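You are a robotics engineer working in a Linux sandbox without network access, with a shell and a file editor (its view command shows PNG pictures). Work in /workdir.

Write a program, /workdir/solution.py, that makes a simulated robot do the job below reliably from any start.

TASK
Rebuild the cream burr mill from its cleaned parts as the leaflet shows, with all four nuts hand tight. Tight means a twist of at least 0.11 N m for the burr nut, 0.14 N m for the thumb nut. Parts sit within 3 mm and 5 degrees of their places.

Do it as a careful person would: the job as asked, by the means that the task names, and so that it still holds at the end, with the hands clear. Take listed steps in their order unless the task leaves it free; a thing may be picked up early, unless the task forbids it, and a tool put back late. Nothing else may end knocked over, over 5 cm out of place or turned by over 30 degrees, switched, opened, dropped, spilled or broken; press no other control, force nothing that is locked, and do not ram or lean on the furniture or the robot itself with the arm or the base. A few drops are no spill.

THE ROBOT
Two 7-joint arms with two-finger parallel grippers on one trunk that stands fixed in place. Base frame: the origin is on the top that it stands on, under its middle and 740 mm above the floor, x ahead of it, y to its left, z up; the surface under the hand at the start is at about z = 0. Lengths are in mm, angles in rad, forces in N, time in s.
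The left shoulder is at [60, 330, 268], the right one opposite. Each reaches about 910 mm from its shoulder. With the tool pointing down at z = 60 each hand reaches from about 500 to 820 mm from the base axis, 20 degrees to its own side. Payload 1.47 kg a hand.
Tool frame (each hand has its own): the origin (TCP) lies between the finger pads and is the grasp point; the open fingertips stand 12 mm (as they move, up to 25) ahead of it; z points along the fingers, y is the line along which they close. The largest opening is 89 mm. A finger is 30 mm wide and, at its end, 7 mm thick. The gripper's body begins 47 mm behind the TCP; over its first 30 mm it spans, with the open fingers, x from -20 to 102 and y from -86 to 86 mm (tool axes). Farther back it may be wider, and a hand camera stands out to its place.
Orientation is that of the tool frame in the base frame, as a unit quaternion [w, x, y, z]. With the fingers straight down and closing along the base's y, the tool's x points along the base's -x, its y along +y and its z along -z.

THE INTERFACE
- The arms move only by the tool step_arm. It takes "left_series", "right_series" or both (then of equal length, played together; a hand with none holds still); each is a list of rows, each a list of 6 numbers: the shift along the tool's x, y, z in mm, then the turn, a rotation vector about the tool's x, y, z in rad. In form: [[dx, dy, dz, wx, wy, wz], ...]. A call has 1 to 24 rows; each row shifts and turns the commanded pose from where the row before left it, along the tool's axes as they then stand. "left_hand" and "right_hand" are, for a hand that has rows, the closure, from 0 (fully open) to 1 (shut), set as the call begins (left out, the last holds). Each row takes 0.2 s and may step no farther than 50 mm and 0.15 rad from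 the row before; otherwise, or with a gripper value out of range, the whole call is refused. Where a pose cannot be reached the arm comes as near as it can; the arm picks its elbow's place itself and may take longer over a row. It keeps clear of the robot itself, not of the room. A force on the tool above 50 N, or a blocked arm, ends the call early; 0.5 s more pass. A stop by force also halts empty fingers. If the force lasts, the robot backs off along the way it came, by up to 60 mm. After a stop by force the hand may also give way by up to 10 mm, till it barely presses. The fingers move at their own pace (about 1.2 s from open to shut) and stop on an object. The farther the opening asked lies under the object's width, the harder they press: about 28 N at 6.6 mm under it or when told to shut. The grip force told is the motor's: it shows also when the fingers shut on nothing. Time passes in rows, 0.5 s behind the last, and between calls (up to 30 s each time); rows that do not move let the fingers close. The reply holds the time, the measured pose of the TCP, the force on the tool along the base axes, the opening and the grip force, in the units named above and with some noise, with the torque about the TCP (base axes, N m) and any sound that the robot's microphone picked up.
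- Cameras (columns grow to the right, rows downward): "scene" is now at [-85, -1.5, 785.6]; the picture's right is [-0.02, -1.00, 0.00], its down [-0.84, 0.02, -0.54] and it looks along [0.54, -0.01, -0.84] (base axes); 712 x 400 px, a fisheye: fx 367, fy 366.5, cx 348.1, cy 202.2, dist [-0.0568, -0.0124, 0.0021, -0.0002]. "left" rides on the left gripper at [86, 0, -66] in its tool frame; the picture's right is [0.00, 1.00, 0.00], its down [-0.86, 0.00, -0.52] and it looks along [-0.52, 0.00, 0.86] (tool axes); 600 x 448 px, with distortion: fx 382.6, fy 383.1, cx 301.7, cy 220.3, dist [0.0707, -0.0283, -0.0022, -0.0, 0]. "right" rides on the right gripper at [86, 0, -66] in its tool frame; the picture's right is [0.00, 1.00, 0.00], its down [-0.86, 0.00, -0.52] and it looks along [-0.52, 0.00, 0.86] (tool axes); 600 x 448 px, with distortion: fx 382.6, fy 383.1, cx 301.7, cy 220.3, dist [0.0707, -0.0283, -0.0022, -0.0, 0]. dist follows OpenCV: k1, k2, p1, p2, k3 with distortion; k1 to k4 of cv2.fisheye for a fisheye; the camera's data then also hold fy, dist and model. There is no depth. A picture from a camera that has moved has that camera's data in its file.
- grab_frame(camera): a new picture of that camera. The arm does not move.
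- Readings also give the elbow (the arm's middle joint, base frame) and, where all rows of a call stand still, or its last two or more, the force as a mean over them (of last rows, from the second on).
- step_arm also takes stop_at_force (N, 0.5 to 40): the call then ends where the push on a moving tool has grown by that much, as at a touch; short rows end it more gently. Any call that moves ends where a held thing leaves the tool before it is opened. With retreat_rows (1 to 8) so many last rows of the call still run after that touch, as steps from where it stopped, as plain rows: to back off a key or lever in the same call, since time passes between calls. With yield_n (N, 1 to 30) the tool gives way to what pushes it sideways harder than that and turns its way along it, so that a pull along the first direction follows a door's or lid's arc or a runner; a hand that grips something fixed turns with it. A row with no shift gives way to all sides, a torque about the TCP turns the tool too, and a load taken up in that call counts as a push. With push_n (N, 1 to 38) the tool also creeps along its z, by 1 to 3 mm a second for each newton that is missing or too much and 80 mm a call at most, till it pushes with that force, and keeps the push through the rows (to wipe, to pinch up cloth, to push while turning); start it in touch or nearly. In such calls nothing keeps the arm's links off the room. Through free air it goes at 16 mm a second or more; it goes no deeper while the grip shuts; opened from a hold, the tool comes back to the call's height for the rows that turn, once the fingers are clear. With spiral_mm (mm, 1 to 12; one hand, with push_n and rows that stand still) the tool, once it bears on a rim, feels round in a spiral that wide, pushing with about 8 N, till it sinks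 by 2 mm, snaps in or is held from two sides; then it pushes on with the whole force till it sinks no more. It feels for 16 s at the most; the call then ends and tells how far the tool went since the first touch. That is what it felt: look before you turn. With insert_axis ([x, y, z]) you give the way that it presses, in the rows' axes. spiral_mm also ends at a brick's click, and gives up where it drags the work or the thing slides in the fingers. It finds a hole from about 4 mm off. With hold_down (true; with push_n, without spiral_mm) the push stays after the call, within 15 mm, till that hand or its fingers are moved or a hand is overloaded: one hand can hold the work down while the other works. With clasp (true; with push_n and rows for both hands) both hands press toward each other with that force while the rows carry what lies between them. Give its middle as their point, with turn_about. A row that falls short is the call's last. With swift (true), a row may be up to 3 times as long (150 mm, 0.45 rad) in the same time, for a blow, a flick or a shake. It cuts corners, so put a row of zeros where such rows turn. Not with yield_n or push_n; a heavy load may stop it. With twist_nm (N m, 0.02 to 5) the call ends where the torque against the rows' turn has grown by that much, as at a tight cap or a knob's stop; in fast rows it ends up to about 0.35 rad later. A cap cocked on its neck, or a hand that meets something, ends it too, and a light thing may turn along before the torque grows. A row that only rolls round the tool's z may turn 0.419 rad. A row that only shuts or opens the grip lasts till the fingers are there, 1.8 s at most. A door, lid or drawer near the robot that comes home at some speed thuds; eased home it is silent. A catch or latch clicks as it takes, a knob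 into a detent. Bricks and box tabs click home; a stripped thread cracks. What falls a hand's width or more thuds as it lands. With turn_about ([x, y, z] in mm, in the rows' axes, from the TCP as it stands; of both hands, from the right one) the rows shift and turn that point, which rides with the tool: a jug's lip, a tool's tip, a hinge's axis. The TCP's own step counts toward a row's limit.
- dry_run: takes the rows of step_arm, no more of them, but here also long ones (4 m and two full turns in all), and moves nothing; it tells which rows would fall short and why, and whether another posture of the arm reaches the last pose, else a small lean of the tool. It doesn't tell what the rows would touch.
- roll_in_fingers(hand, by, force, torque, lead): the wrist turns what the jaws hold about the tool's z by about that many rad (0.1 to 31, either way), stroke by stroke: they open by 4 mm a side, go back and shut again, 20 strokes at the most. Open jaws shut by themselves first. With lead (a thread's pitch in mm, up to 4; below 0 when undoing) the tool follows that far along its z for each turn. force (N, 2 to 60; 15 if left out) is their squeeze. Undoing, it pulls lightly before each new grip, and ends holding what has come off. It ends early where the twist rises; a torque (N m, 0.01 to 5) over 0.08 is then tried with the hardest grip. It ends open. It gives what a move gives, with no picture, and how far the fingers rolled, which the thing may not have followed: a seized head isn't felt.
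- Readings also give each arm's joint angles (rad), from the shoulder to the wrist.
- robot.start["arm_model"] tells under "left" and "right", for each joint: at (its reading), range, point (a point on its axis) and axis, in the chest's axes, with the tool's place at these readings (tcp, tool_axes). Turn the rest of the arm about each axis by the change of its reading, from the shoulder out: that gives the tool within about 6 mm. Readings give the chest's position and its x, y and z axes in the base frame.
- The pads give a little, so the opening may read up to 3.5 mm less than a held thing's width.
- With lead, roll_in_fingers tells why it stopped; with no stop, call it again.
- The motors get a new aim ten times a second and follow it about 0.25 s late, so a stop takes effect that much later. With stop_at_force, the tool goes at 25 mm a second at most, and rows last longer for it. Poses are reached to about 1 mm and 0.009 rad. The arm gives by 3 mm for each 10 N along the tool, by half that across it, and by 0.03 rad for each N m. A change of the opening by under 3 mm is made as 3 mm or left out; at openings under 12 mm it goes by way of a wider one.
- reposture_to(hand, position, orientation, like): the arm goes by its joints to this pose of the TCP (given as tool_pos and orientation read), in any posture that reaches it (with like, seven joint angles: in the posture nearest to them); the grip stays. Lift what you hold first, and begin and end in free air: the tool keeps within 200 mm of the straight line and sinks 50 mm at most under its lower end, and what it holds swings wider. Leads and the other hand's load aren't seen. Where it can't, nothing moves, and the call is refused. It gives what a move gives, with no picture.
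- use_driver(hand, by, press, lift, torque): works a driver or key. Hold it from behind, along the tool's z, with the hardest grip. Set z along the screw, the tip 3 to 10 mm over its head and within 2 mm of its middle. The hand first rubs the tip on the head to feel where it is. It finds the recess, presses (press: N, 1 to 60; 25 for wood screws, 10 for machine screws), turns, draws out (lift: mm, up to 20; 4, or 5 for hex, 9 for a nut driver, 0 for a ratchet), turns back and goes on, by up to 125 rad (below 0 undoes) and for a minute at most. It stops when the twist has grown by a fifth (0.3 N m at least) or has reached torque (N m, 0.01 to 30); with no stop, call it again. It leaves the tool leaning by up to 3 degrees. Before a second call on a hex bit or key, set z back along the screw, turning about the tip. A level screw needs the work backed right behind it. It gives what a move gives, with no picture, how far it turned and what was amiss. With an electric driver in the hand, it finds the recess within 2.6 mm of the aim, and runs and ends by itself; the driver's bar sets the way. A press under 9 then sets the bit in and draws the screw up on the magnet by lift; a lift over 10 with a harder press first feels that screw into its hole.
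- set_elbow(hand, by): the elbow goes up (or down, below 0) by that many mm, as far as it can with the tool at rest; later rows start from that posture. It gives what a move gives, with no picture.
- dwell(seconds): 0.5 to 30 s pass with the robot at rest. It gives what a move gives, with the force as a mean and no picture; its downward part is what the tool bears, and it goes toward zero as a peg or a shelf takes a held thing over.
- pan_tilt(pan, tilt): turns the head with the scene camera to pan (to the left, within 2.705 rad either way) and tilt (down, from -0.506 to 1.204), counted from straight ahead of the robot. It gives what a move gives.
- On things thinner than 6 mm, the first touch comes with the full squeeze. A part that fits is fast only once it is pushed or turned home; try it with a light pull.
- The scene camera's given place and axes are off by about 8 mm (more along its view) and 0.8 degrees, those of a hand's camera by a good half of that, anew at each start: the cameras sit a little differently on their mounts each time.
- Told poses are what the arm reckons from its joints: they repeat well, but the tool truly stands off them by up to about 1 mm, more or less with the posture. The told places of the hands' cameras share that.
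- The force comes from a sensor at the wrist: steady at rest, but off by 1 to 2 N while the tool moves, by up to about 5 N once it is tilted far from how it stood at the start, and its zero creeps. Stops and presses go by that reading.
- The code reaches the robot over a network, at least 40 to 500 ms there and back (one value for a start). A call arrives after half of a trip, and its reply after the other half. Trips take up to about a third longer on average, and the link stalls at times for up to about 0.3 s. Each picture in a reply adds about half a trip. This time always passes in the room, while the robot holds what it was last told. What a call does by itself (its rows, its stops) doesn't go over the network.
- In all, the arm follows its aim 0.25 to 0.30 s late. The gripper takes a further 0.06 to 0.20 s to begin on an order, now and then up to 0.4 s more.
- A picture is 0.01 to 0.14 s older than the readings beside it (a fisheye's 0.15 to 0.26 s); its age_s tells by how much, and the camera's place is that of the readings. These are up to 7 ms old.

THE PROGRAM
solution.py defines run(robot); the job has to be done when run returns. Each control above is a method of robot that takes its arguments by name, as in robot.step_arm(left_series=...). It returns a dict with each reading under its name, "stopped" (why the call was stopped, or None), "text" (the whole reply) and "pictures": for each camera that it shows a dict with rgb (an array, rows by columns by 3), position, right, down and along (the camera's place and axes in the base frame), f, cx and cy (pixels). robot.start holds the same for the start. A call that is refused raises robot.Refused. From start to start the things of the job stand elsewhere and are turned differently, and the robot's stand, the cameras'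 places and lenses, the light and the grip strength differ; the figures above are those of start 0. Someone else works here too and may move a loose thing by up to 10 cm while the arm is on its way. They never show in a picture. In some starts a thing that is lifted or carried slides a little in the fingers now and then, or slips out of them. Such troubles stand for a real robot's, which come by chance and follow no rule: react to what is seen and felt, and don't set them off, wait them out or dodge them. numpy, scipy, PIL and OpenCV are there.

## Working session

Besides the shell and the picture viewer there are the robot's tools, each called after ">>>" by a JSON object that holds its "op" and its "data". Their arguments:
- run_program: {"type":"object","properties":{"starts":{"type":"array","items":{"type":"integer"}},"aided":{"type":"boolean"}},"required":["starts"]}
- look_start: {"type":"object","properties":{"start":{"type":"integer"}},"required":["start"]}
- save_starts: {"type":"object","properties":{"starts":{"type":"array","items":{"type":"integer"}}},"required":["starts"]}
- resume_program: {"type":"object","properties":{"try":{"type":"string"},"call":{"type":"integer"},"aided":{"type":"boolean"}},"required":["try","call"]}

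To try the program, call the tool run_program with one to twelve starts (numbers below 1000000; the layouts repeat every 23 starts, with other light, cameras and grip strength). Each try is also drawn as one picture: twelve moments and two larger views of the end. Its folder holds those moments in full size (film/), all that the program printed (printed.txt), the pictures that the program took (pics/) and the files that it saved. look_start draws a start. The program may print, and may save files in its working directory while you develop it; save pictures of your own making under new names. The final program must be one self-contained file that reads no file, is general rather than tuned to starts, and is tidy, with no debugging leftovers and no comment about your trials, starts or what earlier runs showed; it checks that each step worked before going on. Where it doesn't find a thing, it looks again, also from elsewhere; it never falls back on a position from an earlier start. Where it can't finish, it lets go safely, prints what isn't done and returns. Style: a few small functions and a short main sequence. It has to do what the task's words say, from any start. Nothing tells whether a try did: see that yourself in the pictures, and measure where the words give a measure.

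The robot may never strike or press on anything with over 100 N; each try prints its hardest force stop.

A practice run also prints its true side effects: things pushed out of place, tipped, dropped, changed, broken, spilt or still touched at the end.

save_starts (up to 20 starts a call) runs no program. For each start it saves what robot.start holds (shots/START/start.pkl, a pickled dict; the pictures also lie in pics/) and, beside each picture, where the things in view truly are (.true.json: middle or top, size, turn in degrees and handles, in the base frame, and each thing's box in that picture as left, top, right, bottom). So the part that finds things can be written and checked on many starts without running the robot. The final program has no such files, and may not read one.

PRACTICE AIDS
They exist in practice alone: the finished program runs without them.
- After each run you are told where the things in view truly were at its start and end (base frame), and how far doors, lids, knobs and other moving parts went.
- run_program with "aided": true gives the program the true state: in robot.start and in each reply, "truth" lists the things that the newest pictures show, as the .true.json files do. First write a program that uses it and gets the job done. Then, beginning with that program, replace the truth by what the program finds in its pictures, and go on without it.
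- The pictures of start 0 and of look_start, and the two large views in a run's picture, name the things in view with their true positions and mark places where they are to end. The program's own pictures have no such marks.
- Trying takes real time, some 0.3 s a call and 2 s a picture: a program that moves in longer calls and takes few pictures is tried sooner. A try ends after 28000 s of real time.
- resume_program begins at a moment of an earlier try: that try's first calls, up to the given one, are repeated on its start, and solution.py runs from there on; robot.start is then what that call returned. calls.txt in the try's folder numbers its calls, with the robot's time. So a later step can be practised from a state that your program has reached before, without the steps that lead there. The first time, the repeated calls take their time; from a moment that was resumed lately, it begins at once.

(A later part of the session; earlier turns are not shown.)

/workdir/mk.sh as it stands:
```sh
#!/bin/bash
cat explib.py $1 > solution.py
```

```bash
cd /workdir; cat geo.py; cat mont.py; cat lay.py; ls runs; ls shots | head -3; ls shots/0 shots/0/pics
```

```text
import numpy as np,cv2,pickle
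from explib import *
from scipy.optimize import least_squares
from scipy.ndimage import map_coordinates
def camRT(pic,he=None):
    R=np.array([pic['right'],pic['down'],pic['along']]).T
    U,_,V=np.linalg.svd(R);R=U@V;t=np.array(pic['position'],float)
    if he is not None: t=t+R@he[:3];R=R@Rot.from_rotvec(he[3:6]).as_matrix()
    return R,t
def proj(pic,P,he=None):
    R,t=camRT(pic,he);c=(np.asarray(P,float)-t)@R
    x,y=c[...,0]/c[...,2],c[...,1]/c[...,2];d=pic['dist']
    if pic['model']=='fisheye':
        r=np.hypot(c[...,0],c[...,1])+1e-9;th=np.arctan2(r,c[...,2]);t2=th*th
        s=th*(1+t2*(d[0]+t2*(d[1]+t2*(d[2]+t2*d[3]))))/r;x,y=c[...,0]*s,c[...,1]*s
    else:
        r2=x*x+y*y;s=1+r2*(d[0]+r2*(d[1]+r2*d[4]))
        x,y=x*s+2*d[2]*x*y+d[3]*(r2+2*x*x),y*s+d[2]*(r2+2*y*y)+2*d[3]*x*y
    return np.stack([x*pic['f']+pic['cx'],y*pic['fy']+pic['cy']],-1)
def ray(pic,uv,he=None):
    K=np.array([[pic['f'],0,pic['cx']],[0,pic['fy'],pic['cy']],[0,0,1]]);uv=np.asarray(uv,float).reshape(-1,1,2)
    n=(cv2.fisheye.undistortPoints(uv,K,np.array(pic['dist'])) if pic['model']=='fisheye' else cv2.undistortPoints(uv,K,np.array(pic['dist']))).reshape(-1,2)
    R,t=camRT(pic,he);d=np.c_[n,np.ones(len(n))]@R.T
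    return t,d/np.linalg.norm(d,axis=1,keepdims=True)
def tri(obs,he=None):
    A=np.zeros((3,3));b=np.zeros(3)
    for pic,uv in obs:
        t,d=ray(pic,uv,he);M=np.eye(3)-np.outer(d[0],d[0]);A+=M;b+=M@t
    return np.linalg.solve(A,b)
def plane(pic,o,ex,ey,nx,ny,s,he=None):
    """picture resampled on the plane o+ex*u+ey*v; s mm per px; v grows upward"""
    u=(np.arange(nx)-nx/2)*s;v=-(np.arange(ny)-ny/2)*s
    P=np.array(o,float)+u[None,:,None]*np.array(ex)+v[:,None,None]*np.array(ey)
    uv=proj(pic,P,he).astype(np.float32)
    return cv2.remap(pic['rgb'][...,::-1].copy(),uv[...,0],uv[...,1],cv2.INTER_CUBIC)
def grid(im,s,step=10,gamma=1.0):
    im=(255*(im/255.)**gamma).astype(np.uint8);ny,nx=im.shape[:2]
    o=im.copy()
    for k in range(-30,31):
        x=int(round(nx/2+k*step/s));y=int(round(ny/2-k*step/s))
        cv2.line(o,(x,0),(x,ny),(0,255,0) if k else (0,255,255),1);cv2.line(o,(0,y),(nx,y),(0,255,0) if k else (0,255,255),1)
    im=cv2.addWeighted(im,0.8,o,0.2,0)
    for k in range(-30,31):
        x=int(round(nx/2+k*step/s));y=int(round(ny/2-k*step/s))
        cv2.putText(im,str(k*step),(x+1,10),0,0.35,(0,255,255),1);cv2.putText(im,str(k*step),(1,y-1),0,0.35,(0,255,255),1)
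    return im
def circ(r,z,n=72,c=(0,0)):
    a=np.arange(n)*2*np.pi/n
    return np.c_[c[0]+r*np.cos(a),c[1]+r*np.sin(a),np.full(n,z)]
def rrect(hx,y0,y1,r,z,n=12,m=6):
    out=[];cs=[(hx-r,y1-r),(-hx+r,y1-r),(-hx+r,y0+r),(hx-r,y0+r)]
    for k in range(4):
        a=k*np.pi/2+np.linspace(0,np.pi/2,m);arc=np.array(cs[k])+r*np.c_[np.cos(a),np.sin(a)]
        nx=np.array(cs[(k+1)%4])+r*np.array([np.cos(a[-1]),np.sin(a[-1])])
        out+=[arc,arc[-1]+np.linspace(0,1,n+2)[1:-1,None]*(nx-arc[-1])]
    p=np.vstack(out);return np.c_[p,np.full(len(p),z)]
def normals(uv):
    t=np.roll(uv,-1,0)-np.roll(uv,1,0);t/=np.linalg.norm(t,axis=1,keepdims=True)+1e-9
    return np.c_[t[:,1],-t[:,0]]
def search(img,uv,n,rng,pol=0):
    s=np.arange(-rng-1,rng+1.01,0.25);p=uv[:,None]+s[None,:,None]*n[:,None]
    v=cv2.remap(img,p[...,0].astype(np.float32),p[...,1].astype(np.float32),cv2.INTER_CUBIC)
    g=(v[:,4:]-v[:,:-4]);s=s[2:-2]
    m=np.linalg.norm(g,axis=2) if pol==0 else np.maximum(0,pol*g.sum(2))/1.73
    k=np.clip(m.argmax(1),1,m.shape[1]-2);i=np.arange(len(k))
    a,b,c=m[i,k-1],m[i,k],m[i,k+1];ok=(b>=a)&(b>=c)&(uv[:,0]>4)&(uv[:,1]>4)&(uv[:,0]<img.shape[1]-5)&(uv[:,1]<img.shape[0]-5)
    return s[k]+0.25*np.clip(0.5*(a-c)/(a-2*b+c-1e-6),-1,1),b*ok
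def smooth(pic,s=0.8): return cv2.GaussianBlur(pic['rgb'].astype(np.float32),(0,0),s)
def draw(pic,curves,he=None,sc=2,gamma=0.7,crop=True,pad=15):
    im=cv2.resize(pic['rgb'][...,::-1],None,fx=sc,fy=sc,interpolation=cv2.INTER_CUBIC);im=(255*(im/255.)**gamma).astype(np.uint8)
    al=[]
    for c in curves:
        uv=(proj(pic,c,he)+0.5)*sc-0.5;al.append(uv)
        for p in uv:
            if abs(p).max()<5000: cv2.circle(im,(int(p[0]*8),int(p[1]*8)),6,(0,255,0),-1,cv2.LINE_AA,3)
    if crop:
        al=np.vstack(al);lo=np.maximum(0,al.min(0)-pad*sc).astype(int);hi=(al.max(0)+pad*sc).astype(int)
        im=im[lo[1]:hi[1],lo[0]:hi[0]]
    return np.ascontiguousarray(im)
import sys,cv2,numpy as np
def montage(files,out,cols=2,scale=1.0,label=True):
    ims=[cv2.imread(f) if isinstance(f,str) else f for f in files]
    ims=[cv2.resize(i,None,fx=scale,fy=scale,interpolation=cv2.INTER_CUBIC if scale>1 else cv2.INTER_AREA) for i in ims]
    h=max(i.shape[0] for i in ims); w=max(i.shape[1] for i in ims)
    rows=(len(ims)+cols-1)//cols
    M=np.zeros((rows*h,cols*w,3),np.uint8)
    for k,i in enumerate(ims):
        if label and isinstance(files[k],str):
            cv2.putText(i,'/'.join(files[k].split('/')[-3:]).replace('pics/','')[-30:],(3,12),0,0.4,(0,255,255),1)
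        M[k//cols*h:k//cols*h+i.shape[0],k%cols*w:k%cols*w+i.shape[1]]=i
    cv2.imwrite(out,M)
if __name__=='__main__':
    montage(sys.argv[4:],sys.argv[1],int(sys.argv[2]),float(sys.argv[3]))
import json,glob,pickle,numpy as np
def things(s):
    out=[]
    for c in ['scene','left','right']:
        for t in json.load(open(f'shots/{s}/pics/000_{c}.true.json'))['things']:
            if not any(t['name']==o['name'] and t['centre']==o['centre'] for o in out): out.append(t)
    return out
if __name__=='__main__':
  for s in range(26):
    T=things(s)
    d=pickle.load(open(f'shots/{s}/start.pkl','rb'))
    print('---',s,len(T),d['left_tool_pos'],d['right_tool_pos'],d['head pan, tilt'],d['chest position'])
    print('; '.join(f"{t['name']} {int(t['centre'][0])},{int(t['centre'][1])},{int(t['centre'][2])} y{int(t['yaw'])}"+(f" TILT{t['tilt']}" if t['tilt'] else '') for t in T))
002_start1
004_start6
005_start2
006_start2
007_start2
008_start2
009_start14
0
1
10
shots/0:
pics
start.pkl

shots/0/pics:
000_left.json
000_left.png
000_left.true.json
000_right.json
000_right.png
000_right.true.json
000_scene.json
000_scene.png
000_scene.true.json
```

View /workdir/start0/pics/000_scene.png

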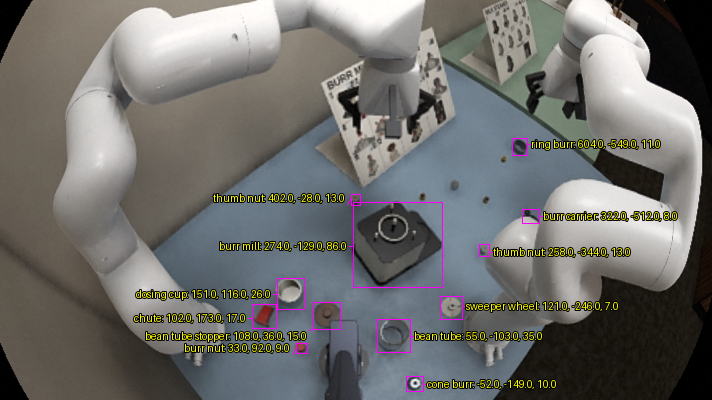

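```bash
cd /workdir; cat shots/0/pics/000_scene.true.json | head -c 2500; echo; python3 lay.py | head -60; cat e3.py e4.py | head -120
```

```text
{"time_s": 0.0, "things": [{"name": "burr mill", "centre": [274.0, -129.0, 86.0], "size": [124.0, 194.0, 171.0], "yaw": 32.0, "tilt": 0, "foot_top_z": [0.0, 171.0], "box": [353, 202, 442, 287]}, {"name": "dosing cup", "centre": [151.0, 116.0, 26.0], "size": [54.0, 54.0, 52.0], "yaw": 50.0, "tilt": 0, "foot_top_z": [0.0, 52.0], "box": [277, 278, 304, 309]}, {"name": "chute", "centre": [102.0, 173.0, 17.0], "size": [32.0, 46.0, 34.0], "yaw": 73.0, "tilt": 0, "foot_top_z": [0.0, 34.0], "box": [252, 304, 276, 328]}, {"name": "sweeper wheel", "centre": [121.0, -246.0, 7.0], "size": [49.0, 49.0, 14.0], "yaw": 1.0, "tilt": 0, "foot_top_z": [0.0, 14.0], "box": [440, 296, 462, 319]}, {"name": "cone burr", "centre": [-52.0, -149.0, 10.0], "size": [32.0, 32.0, 20.0], "yaw": 176.0, "tilt": 0, "foot_top_z": [0.0, 20.0], "box": [406, 376, 423, 391]}, {"name": "burr carrier", "centre": [322.0, -512.0, 8.0], "size": [95.0, 88.0, 16.0], "yaw": 143.0, "tilt": 0, "foot_top_z": [0.0, 16.0], "box": [522, 209, 539, 223]}, {"name": "ring burr", "centre": [604.0, -549.0, 11.0], "size": [49.0, 49.0, 22.0], "yaw": -174.0, "tilt": 0, "foot_top_z": [0.0, 22.0], "box": [512, 138, 527, 155]}, {"name": "spacer", "centre": [416.0, -205.0, 8.0], "size": [14.0, 14.0, 16.0], "yaw": -141.0, "tilt": 0, "foot_top_z": [0.0, 16.0]}, {"name": "spacer", "centre": [552.0, -478.0, 8.0], "size": [14.0, 14.0, 16.0], "yaw": 43.0, "tilt": 0, "foot_top_z": [0.0, 16.0]}, {"name": "spacer", "centre": [407.0, -383.0, 8.0], "size": [14.0, 14.0, 16.0], "yaw": 30.0, "tilt": 0, "foot_top_z": [0.0, 16.0]}, {"name": "bean tube", "centre": [55.0, -103.0, 35.0], "size": [58.0, 58.0, 70.0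], "yaw": 34.0, "tilt": 0, "foot_top_z": [0.0, 70.0], "box": [377, 319, 410, 352]}, {"name": "bean tube stopper", "centre": [108.0, 36.0, 15.0], "size": [58.0, 58.0, 30.0], "yaw": -155.0, "tilt": 0, "foot_top_z": [0.0, 30.0], "box": [313, 302, 340, 329]}, {"name": "burr nut", "centre": [33.0, 92.0, 9.0], "size": [21.0, 21.0, 17.0], "yaw": 97.0, "tilt": 0, "foot_top_z": [0.0, 17.0], "box": [296, 343, 307, 353]}, {"name": "thumb nut", "centre": [258.0, -344.0, 13.0], "size": [22.0, 22.0, 25.0], "yaw": 124.0, "tilt": 0, "foot_top_z": [0.0, 25.0], "box": [479, 244, 489, 256]}, {"name": "thumb nut", "centre": [448.0, -296.0, 13.0], "size": [22.0, 22.0, 25.0], "yaw": 81.0, "tilt": 0, "foot_top_z": [0.0, 25.0]}, {"name": "thumb nut", "centre": [402.0, -28.0, 13.0], "size": [22.0, 22.0, 25.0], "yaw": -152.0, "tilt": 0, "foot_top_z": [0.0, 2
--- 0 16 [384.3, -74.9, 305.1] [411.9, -424.8, 356.7] [-0.021, 1.005] [-0.0, 0.0, 268.0]
burr mill 274,-129,86 y32; dosing cup 151,116,26 y50; chute 102,173,17 y73; sweeper wheel 121,-246,7 y1; cone burr -52,-149,10 y176; burr carrier 322,-512,8 y143; ring burr 604,-549,11 y-174; spacer 416,-205,8 y-141; spacer 552,-478,8 y43; spacer 407,-383,8 y30; bean tube 55,-103,35 y34; bean tube stopper 108,36,15 y-155; burr nut 33,92,9 y97; thumb nut 258,-344,13 y124; thumb nut 448,-296,13 y81; thumb nut 402,-28,13 y-152
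--- 1 14 [391.5, -4.5, 385.2] [424.5, -448.6, 353.0] [-0.654, 1.147] [-0.1, 0.0, 267.9]
burr mill 296,-222,86 y-45; dosing cup 97,-52,26 y-30; chute 51,-231,17 y117; sweeper wheel 278,-88,7 y43; cone burr -90,-185,10 y-77; burr carrier 539,-358,8 y46; ring burr 477,-543,11 y63; spacer 458,-204,8 y-22; bean tube 131,57,35 y40; bean tube stopper 77,141,15 y-172; burr nut 370,23,9 y113; thumb nut 376,-562,13 y-106; thumb nut 392,-323,13 y-153; thumb nut 488,-172,13 y123
--- 2 13 [461.3, -31.8, 330.2] [387.4, -450.2, 316.0] [-0.471, 1.031] [-0.0, -0.0, 268.1]
burr mill 416,-218,86 y-106; dosing cup 135,-108,26 y-9; chute 544,-63,17 y77; sweeper wheel 317,-91,7 y-90; cone burr 184,-222,10 y46; burr carrier 354,-415,8 y48; spacer 448,-506,8 y155; bean tube 422,234,35 y-76; bean tube stopper 328,176,15 y106; burr nut 177,42,9 y14; thumb nut 374,-593,13 y116; thumb nut 363,-646,13 y77; leaflet 583,-607,133 y-93
--- 3 13 [500.3, 412.5, 306.3] [385.2, -68.9, 301.3] [0.353, 0.997] [-0.0, -0.1, 268.0]
burr mill 365,142,86 y-87; dosing cup 148,52,26 y135; chute 137,205,17 y161; burr carrier 425,-86,8 y-59; ring burr 430,-290,11 y-151; spacer 325,-300,8 y-16; bean tube 314,635,35 y-32; bean tube stopper 437,297,15 y-35; burr nut 423,555,9 y60; thumb nut 134,-55,13 y-128; thumb nut 222,1,13 y-174; thumb nut 267,-175,13 y-108; leaflet 658,-113,133 y-87
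--- 4 16 [390.0, -35.0, 292.7] [331.7, -323.2, 352.8] [-0.304, 1.04] [0.0, -0.1, 268.0]
burr mill 357,-27,86 y-32; dosing cup 133,-142,26 y150; chute -38,125,17 y-111; sweeper wheel 74,-56,7 y17; cone burr 204,-233,10 y-167; burr carrier 486,-204,8 y-19; ring burr 401,-410,11 y25; spacer 372,-181,8 y-90; spacer 273,-207,8 y94; spacer 563,-336,8 y-17; bean tube 168,-27,35 y25; bean tube stopper 86,78,15 y-83; burr nut 206,-91,9 y118; thumb nut 427,-325,13 y-125; thumb nut 454,-516,13 y16; thumb nut 672,-349,13 y-99
--- 5 16 [354.0, 534.3, 375.7] [462.3, 18.5, 322.4] [0.682, 0.974] [-0.1, 0.1, 267.9]
burr mill 216,250,86 y-142; dosing cup 121,89,26 y56; chute 237,44,17 y-88; sweeper wheel 355,157,7 y8; cone burr -131,2,10 y-132; burr carrier 370,479,8 y-67; ring burr 444,392,11 y-179; spacer 398,330,8 y139; spacer 666,410,8 y-33; spacer 601,567,8 y-113; bean tube -44,241,35 y-9; bean tube stopper 122,-178,15 y67; burr nut 44,97,9 y38; thumb nut 575,425,13 y81; thumb nut 551,375,13 y-158; thumb nut 274,365,13 y72
--- 6 16 [68.8, 730.9, 350.3] [319.4, 28.6, 381.7] [0.112, 1.025] [0.0, -0.1, 268.1]
burr mill 295,213,86 y-71; dosing cup 176,380,26 y122; chute 276,361,17 y-171; sweeper wheel 84,656,7 y-146; cone burr 388,676,10 y-7; burr carrier 329,40,8 y84; ring burr 176,41,11 y-82; spacer 340,412,8 y143; spacer 381,346,8 y9; bean tube 289,695,35 y19; bean tube stopper 139,221,15 y91; burr nut 161,515,9 y-25; thumb nut 217,-143,13 y43; thumb nut 233,10,13 y72; thumb nut 119,-159,13 y-101; leaflet 547,-58,133 y-84
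--- 7 16 [386.0, -63.0, 302.0] [68.1, -730.1, 353.7] [-0.141, 0.777] [-0.0, -0.0, 268.1]
burr mill 380,-203,86 y-72; dosing cup 225,29,26 y-78; chute 158,203,17 y-100; sweeper wheel 258,-60,7 y-173; cone burr 516,-73,10 y-8; burr carrier 421,-398,8 y-127; ring burr 272,-486,11 y-36; spacer 365,-534,8 y122; spacer 403,-638,8 y94; spacer 114,-543,8 y71; bean tube 335,112,35 y134; bean tube stopper 426,238,15 y-104; burr nut 513,78,9 y-32; thumb nut 239,-145,13 y-15; thumb nut 201,-372,13 y-76; thumb nut 237,-320,13 y21
--- 8 14 [307.6, 436.9, 401.3] [454.9, 82.9, 294.2] [-0.021, 0.965] [0.1, -0.2, 267.9]
burr mill 267,251,86 y46; dosing cup 531,230,26 y-178; chute 157,180,17 y63; sweeper wheel 420,137,7 y90; cone burr -38,151,10 y64; burr carrier 475,381,8 y-55; ring burr 582,412,11 y135; spacer 576,538,8 y-32; bean tube 191,110,35 y137; bean tube stopper 72,-144,15 y-100; burr nut 146,-92,9 y-22; thumb nut 448,525,13 y-163; thumb nut 411,319,13 y153; leaflet 209,642,133 y48
--- 9 16 [355.0, 523.2, 334.1] [434.1, -330.0, 334.6] [0.73, 1.201] [0.1, 0.2, 268.1]
burr mill 227,262,86 y46; dosing cup 29,180,26 y82; chute 432,172,17 y126; sweeper wheel 315,367,7 y27; cone burr 358,182,10 y-23; burr carrier 727,364,8 y-28; ring burr 395,505,11 y-124; spacer 442,292,8 y-71; spacer 594,355,8 y-54; spacer 515,563,8 y174; bean tube 191,26,35 y58; bean tube stopper 348,31,15 y-89; burr nut 143,-30,9 y159; thumb nut 555,547,13 y94; thumb nut 349,414,13 y133; thumb nut 455,63,13 y24
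--- 10 14 [448.7, 463.3, 351.7] [463.1, -7.7, 377.9] [0.031, 0.824] [0.1, -0.2, 268.0]
burr mill 417,159,86 y-80; dosing cup 133,17,26 y-118; chute 261,172,17 y138; sweeper wheel 401,459,7 y-14; cone burr 512,556,10 y-166; burr carrier 326,-24,8 y-80; ring burr 197,-163,11 y17; bean tube 527,390,35 y-155; bean tube stopper 378,303,15 y-2; burr nut 538,293,9 y-83; thumb nut 313,-225,13 y-53; thumb nut 349,-306,13 y180; thumb nut 428,-61,13 y-33; leaflet 602,-231,133 y-86
--- 11 16 [389.7, -40.7, 298.1] [345.8, -307.3, 344.6] [-0.497, 1.201] [0.0, -0.2, 268.1]
burr mill 366,-60,86 y-43; dosing cup 81,-156,26 y144; chute 239,-12,17 y71; sweeper wheel 340,95,7 y-97; cone burr 115,-250,10 y-35; burr carrier 198,-396,8 y120; ring burr 494,-348,11 y17; spacer 518,-117,8 y45; spacer 385,-263,8 y150; spacer 532,-512,8 y-131; bean tube 43,149,35 y-96; bean tube stopper -108,-90,15 y-139; burr nut 75,45,9 y-36; thumb nut 201,-107,13 y1; thumb nut 597,-360,13 y177; thumb nut 344,-351,13 y15
--- 12 14 [381.5, 261.6, 346.5] [526.5, -88.6, 361.2] [0.248, 1.035] [-0.1, 0.1, 268.1]
burr mill 433,129,86 y-94; dosing cup 539,389,26 y-16; chute 329,595,17 y-122; sweeper wheel 302,269,7 y-46; cone burr 483,502,10 y18; burr carrier 329,-52,8 y-129; ring burr 184,-88,11 y-159; bean tube 396,425,35 y-28; bean tube stopper 149,255,15 y21; burr nut 215,220,9 y-8; thumb nut 280,-208,13 y-57; thumb nut 279,-259,13 y-140; thumb nut 143,31,13 y3; leaflet 570,-253,133 y-89
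--- 13 16 [384.0, -76.7, 368.8] [351.5, -461.9, 336.2] [-0.471, 0.913] [-0.1, 0.0, 268.1]
burr mill 393,-231,86 y-91; dosing cup 192,-205,26 y-90; chute 88,-175,17 y-100; sweeper wheel 223,-54,7 y-70; cone burr 153,204,10 y-3; burr carrier 340,-376,8 y87; spacer 445,-124,8 y70; spacer 451,-500,8 y5; spacer 292,-636,8 y-122; bean tube 360,80,35 y63; bean tube stopper 394,205,15 y35; burr nut 318,-122,9 y73; thumb nut 337,-518,13 y-37; thumb nut 351,-700,13 y-106; thumb nut 459,-372,13 y70; leaflet 631,-555,133 y-80
--- 14 14 [390.4, -30.4, 319.6] [386.0, -512.0, 304.9] [-0.309, 0.826] [0.1, -0.1, 268.0]
burr mill 454,-161,86 y-76; dosing cup 233,-149,26 y-47; chute 492,-36,17 y-103; sweeper wheel 268,42,7 y113; cone burr 326,178,10 y-86; burr carrier 211,-287,8 y-75; spacer 541,-289,8 y-136; bean tube 214,-47,35 y-111; bean tube stopper 204,136,15 y-107; burr nut 386,25,9 y-129; thumb nut 395,-351,13 y-117; thumb nut 451,-306,13 y11; thumb nut 435,-448,13 y-48; leaflet 638,-569,133 y-90
--- 15 16 [315.9, -54.8, 374.3] [384.8, -401.2, 328.5] [-0.342, 0.934] [0.2, -0.1, 267.9]
burr mill 315,-141,86 y-42; dosing cup -52,121,26 y-54; chute 88,-197,17 y-33; sweeper wheel 461,9,7 y-43; cone burr 169,71,10 y-35; burr carrier 492,-150,8 y-47; ring burr 226,-300,11 y15; spacer 447,-304,8 y-62; spacer 485,-251,8 y-100; spacer 489,-348,8 y47; bean tube 48,139,35 y-61; bean tube stopper -29,-160,15 y75; burr nut 105,-19,9 y-46; thumb nut 377,-267,13 y-177; thumb nut 534,-270,13 y-14; thumb nut 356,-377,13 y-70
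--- 16 14 [368.5, 279.9, 347.8] [378.1, -99.9, 362.2] [-0.073, 1.1] [-0.2, -0.0, 267.9]
burr mill 416,114,86 y-146; dosing cup 241,166,26 y97; chute 550,425,17 y-104; sweeper wheel 118,226,7 y-70; cone burr 216,256,10 y102; burr carrier 404,-314,8 y-114; ring burr 252,63,11 y-54; spacer 481,-187,8 y-140; bean tube stopper 293,349,15 y-166; burr nut 416,455,9 y112; thumb nut 417,-86,13 y8; thumb nut 118,-141,13 y165; thumb nut 244,-222,13 y-153; leaflet 649,-213,133 y-91
--- 17 15 [393.0, 244.0, 291.8] [464.1, -161.4, 299.6] [0.237, 1.112] [-0.1, 0.0, 268.0]
burr mill 400,148,86 y-76; dosing cup 337,586,26 y54; chute 227,200,17 y-145; sweeper wheel 402,11,7 y-32; cone burr 409,442,10 y-62; burr carrier 206,22,8 y94; ring burr 337,-216,11 y-88; spacer 411,-272,8 y18; bean tube 391,347,35 y165; bean tube stopper 291,350,15 y-87; burr nut 158,184,9 y10; thumb nut 221,-186,13 y-117; thumb nut 84,-133,13 y-172; thumb nut 399,-176,13 y153; leaflet 638,-196,133 y-85
--- 18 15 [490.4, -9.9, 327.2] [404.7, -518.4, 302.7] [0.288, 1.201] [0.2, 0.1, 268.0]
burr mill 303,-32,86 y50; dosing cup 153,-49,26 y130; chute 125,-139,17 y54; sweeper wheel 438,-228,7 y-110; cone burr 26,227,10 y76; burr carrier 203,-285,8 y-119; ring burr 516,-355,11 y-118; spacer 433,-482,8 y93; bean tube 135,56,35 y137; bean tube stopper 101,192,15 y39; burr nut 43,-176,9 y93; thumb nut 545,-514,13 y-10; thumb nut 319,-412,13 y-167; thumb nut 307,-243,13 y-39; leaflet 695,-145,133 y-48
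--- 19 13 [343.8, 187.4, 351.7] [432.1, -165.9, 299.7] [0.553, 1.026] [0.1, -0.1, 267.8]
burr mill 421,147,86 y105; dosing cup 167,232,26 y0; chute 340,382,17 y-111; sweeper wheel 513,309,7 y-146; cone burr 273,385,10 y-92; burr carrier 339,-85,8 y-93; ring burr 313,-302,11 y95; bean tube 256,515,35 y-80; burr nut 440,259,9 y169; thumb nut 251,-175,13 y-130; thumb nut 230,-20,13 y179; thumb nut 438,-235,13 y-54; leaflet 589,-167,133 y-92
--- 20 15 [461.1, 244.9, 368.1] [369.1, -132.1, 347.4] [0.646, 0.908] [0.2, 0.2, 268.1]
burr mill 378,95,86 y-83; dosing cup 410,274,26 y-128; chute 305,339,17 y-131; sweeper wheel 308,258,7 y171; cone burr 327,499,10 y166; burr carrier 144,-16,8 y91; ring burr 422,-224,11 y5; spacer 391,-123,8 y-6; bean tube 118,239,35 y-99; bean tube stopper 212,457,15 y-121; burr nut 518,366,9 y63; thumb nut 157,-283,13 y27; thumb nut 221,-162,13 y63; thumb nut 254,-236,13 y-174; leaflet 636,-197,133 y-86
--- 21 16 [369.7, 128.7, 377.2] [359.7, -154.8, 379.5] [0.424, 1.15] [0.0, -0.0, 267.9]
burr mill 493,145,86 y-25; dosing cup 371,308,26 y80; chute 155,74,17 y40; sweeper wheel 556,323,7 y-140; cone burr 240,156,10 y82; burr carrier 264,-81,8 y-136; ring burr 327,-211,11 y155; spacer 290,253,8 y-179; spacer 407,-331,8 y-7; bean tube 279,365,35 y135; bean tube stopper 297,463,15 y-24; burr nut 261,45,9 y-87; thumb nut 150,-75,13 y-158; thumb nut 479,-236,13 y72; thumb nut 442,-180,13 y69; leaflet 621,-235,133 y-93
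--- 22 14 [462.9, -6.0, 367.2] [394.6, -476.7, 399.6] [-0.079, 0.747] [0.2, 0.2, 267.9]
burr mill 187,-201,86 y90; dosing cup 278,230,26 y83; chute 183,124,17 y-14; sweeper wheel 363,-92,7 y64; cone burr 474,34,10 y-64; burr carrier 182,-48,8 y-132; ring burr 340,-196,11 y140; spacer 379,-407,8 y-113; bean tube 439,458,35 y38; bean tube stopper 540,147,15 y-54; burr nut 365,7,9 y85; thumb nut 410,-288,13 y-106; thumb nut 351,-334,13 y-140; leaflet 616,-366,133 y-91
--- 23 16 [462.5, -1.5, 369.9] [363.3, -435.7, 334.8] [-0.038, 0.927] [0.2, 0.0, 268.1]
burr mill 274,-129,86 y32; dosing cup 151,116,26 y50; chute 102,173,17 y73; sweeper wheel 121,-246,7 y1; cone burr -52,-149,10 y176; burr carrier 322,-512,8 y143; ring burr 604,-549,11 y-174; spacer 416,-205,8 y-141; spacer 552,-478,8 y43; spacer 407,-383,8 y30; bean tube 55,-103,35 y34; bean tube stopper 108,36,15 y-155; burr nut 33,92,9 y97; thumb nut 448,-296,13 y81; thumb nut 402,-28,13 y-152; leaflet 659,-138,133 y-47
--- 24 14 [462.7, -6.9, 338.1] [341.5, -433.7, 357.7] [-0.15, 1.093] [-0.2, 0.0, 267.9]
burr mill 296,-222,86 y-45; dosing cup 97,-52,26 y-30; chute 51,-231,17 y117; sweeper wheel 278,-88,7 y43; cone burr -90,-185,10 y-77; burr carrier 539,-358,8 y46; ring burr 477,-543,11 y63; spacer 458,-204,8 y-22; bean tube 131,57,35 y40; bean tube stopper 77,141,15 y-172; thumb nut 376,-562,13 y-106; thumb nut 392,-323,13 y-153; thumb nut 488,-172,13 y123; leaflet 733,-154,133 y-44
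--- 25 16 [385.2, -70.9, 360.3] [68.3, -730.4, 354.1] [-0.15, 1.045] [-0.1, 0.1, 268.1]
burr mill 416,-218,86 y-106; dosing cup 135,-108,26 y-9; chute 544,-63,17 y77; sweeper wheel 317,-91,7 y-90; cone burr 184,-222,10 y46; burr carrier 354,-415,8 y48; ring burr 232,-391,11 y110; spacer 448,-506,8 y155; spacer 168,-386,8 y-153; spacer 175,-603,8 y-117; bean tube 422,234,35 y-76; bean tube stopper 328,176,15 y106; burr nut 177,42,9 y14; thumb nut 180,-692,13 y106; thumb nut 374,-593,13 y116; thumb nut 363,-646,13 y77
def hand(b,h,c,n=1):
    return b.upd(b.r.step_arm(**{h+'_series':[[0,0,0,0,0,0]]*n,h+'_hand':c}))
def touch(b,h,d,f=4,step=2):
    n=int(np.ceil(d/step))
    rep=b.upd(b.r.step_arm(**{h+'_series':[[0,0,d/n,0,0,0]]*n},stop_at_force=f))
    r2=b.upd(b.r.dwell(seconds=0.5))
    print('touch',rep['stopped'],rep[h+'_tool_pos'],rep[h+'_ft_force'],r2[h+'_tool_pos'],r2[h+'_ft_force'])
def run(robot):
    b=Bot(robot); P=[]
    def snap(name,h):
        rep=robot.grab_frame(camera=h)
        P.append((name,rep['pictures'][h],dict(rep,pictures=None)))
    h='right'
    jgo(b,'left',[330,250,350],down(2.))
    jgo(b,h,[260,-280,200],down(2.))
    for c in (0.1,0.2,0.3,0.4,0.5,0.6,0.7,0.8,0.9,1.0):
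        rep=hand(b,h,c); print(c,rep['clock'],rep['right_finger_gap'],rep['right_gripper_force'])
        if c in (0.3,0.6,0.8,1.0): snap('fingers',h)
    b.go(h,[260,-280,35]); touch(b,h,20); b.go(h,[260,-280,220])
    Rm=Rz(np.radians(-105.6));m=np.array([446.6,-225.7,0])
    R=down(np.radians(-105.6+90))
    R=down(np.radians(-105.6+270))
    for p in ([0,0,171],[0,43,160],[0,-43,125],[0,-29,140],[0,-93,10]):
        q=m+Rm@p
        jgo(b,h,[q[0],q[1],220],R); b.go(h,q+[0,0,36]); print(p); touch(b,h,22); b.go(h,[q[0],q[1],220])
    hand(b,h,0)
    gap=lambda g:1-g/89
    for h,v,sg,parts in (('right','left',1,(('sweeper',317,-91,5,18),('cone',184,-222,3,32),('ring',232,-391,6,49),('carrier',354,-415,5,62),('spacer',448,-506,5,14),('thumb',374,-593,14,22))),
                    ('left','right',-1,(('nut',177,42,7,21),('stopper',328,176,19,18),('tube',422,234,40,58),('chute',544,-63,15,24)))):
        jgo(b,v,[300,sg*200,400],down(sg*-2.5))
        for name,x,y,z,w in parts:
            az=np.arctan2(y+330*sg,x-60)
            yaw=az+np.pi+sg*0.8
            if name=='carrier': yaw=np.radians(48+90)
            if name=='chute': yaw=np.radians(77+90)
            if name in('spacer','thumb'): yaw=np.radians(90)
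            R=down(yaw)
            jgo(b,h,[x,y,230],R); hand(b,h,gap(min(89,w+20)))
            b.go(h,[x,y,z+24+60]); snap(name+'_above',h)
            b.go(h,[x,y,z+24],step=20); snap(name+'_at',h)
            rep=hand(b,h,gap(w-9),2); print(name,rep[h+'_finger_gap'],rep[h+'_gripper_force'],rep[h+'_ft_force'])
            b.go(h,[x,y,230]); 
            c=np.array([330,-60.*sg,350])
            jgo(b,h,c,down(sg*np.pi/2)); snap(name+'_held',h)
            for el,daz in ((1.57,0),(2.05,0)):
                p,Rv=view(c-[0,0,24],sg*np.pi/2+daz,el,135,-0.15)
                if jgo(b,v,p,Rv): snap(name+'_side',v)
            b.go(v,b.pose(v)[0]+[0,sg*60,40])
            jgo(b,h,[x,y,230],R); b.go(h,[x,y,z+24+10]); touch(b,h,14); hand(b,h,gap(min(89,w+15))); b.go(h,[x,y,230])
    pickle.dump(P,open('pics.pkl','wb'))
def run(robot):
    b=Bot(robot)
    h='right'
    jgo(b,'left',[330,250,350],down(2.))
    jgo(b,h,[260,-280,200],down(2.))
    b.upd(robot.step_arm(right_series=[[0]*6],right_hand=1))
    print('through the mill')
    jgo(b,h,[420,-90,70],down(2.9))
    jgo(b,h,[420,-350,70],down(2.9))
    print(b.last['text'][:30])
    b.go(h,b.pose(h)[0]+[0,0,200])
    print('onto the shaft')
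    jgo(b,h,[446.6,-225.7,230],down(2.9))
    jgo(b,h,[446.6,-225.7,190],down(2.9))
    print(b.last['right_ft_force'])
    print('into the wall')
    for y in (480,520,560,600):
        jgo(b,'left',[330,y,350],down(2.))
        print(b.last['left_ft_force'])
        if b.last['stopped']: break
```

```bash
cd /workdir; cat > e6.py <<'EOF'
def run(robot):
    P=[]
    for pan in (-2.4,-1.2,0,1.2,2.4):
        r=robot.pan_tilt(pan=pan,tilt=0.98)
        robot.dwell(seconds=0.5)
        rep=robot.grab_frame(camera='scene')
        P.append(('pan',rep['pictures']['scene'],dict(r,truth=rep.get('truth'))))
    pickle.dump(P,open('pics.pkl','wb'))
EOF
./mk.sh e6.py
```

```text
(no output)
```

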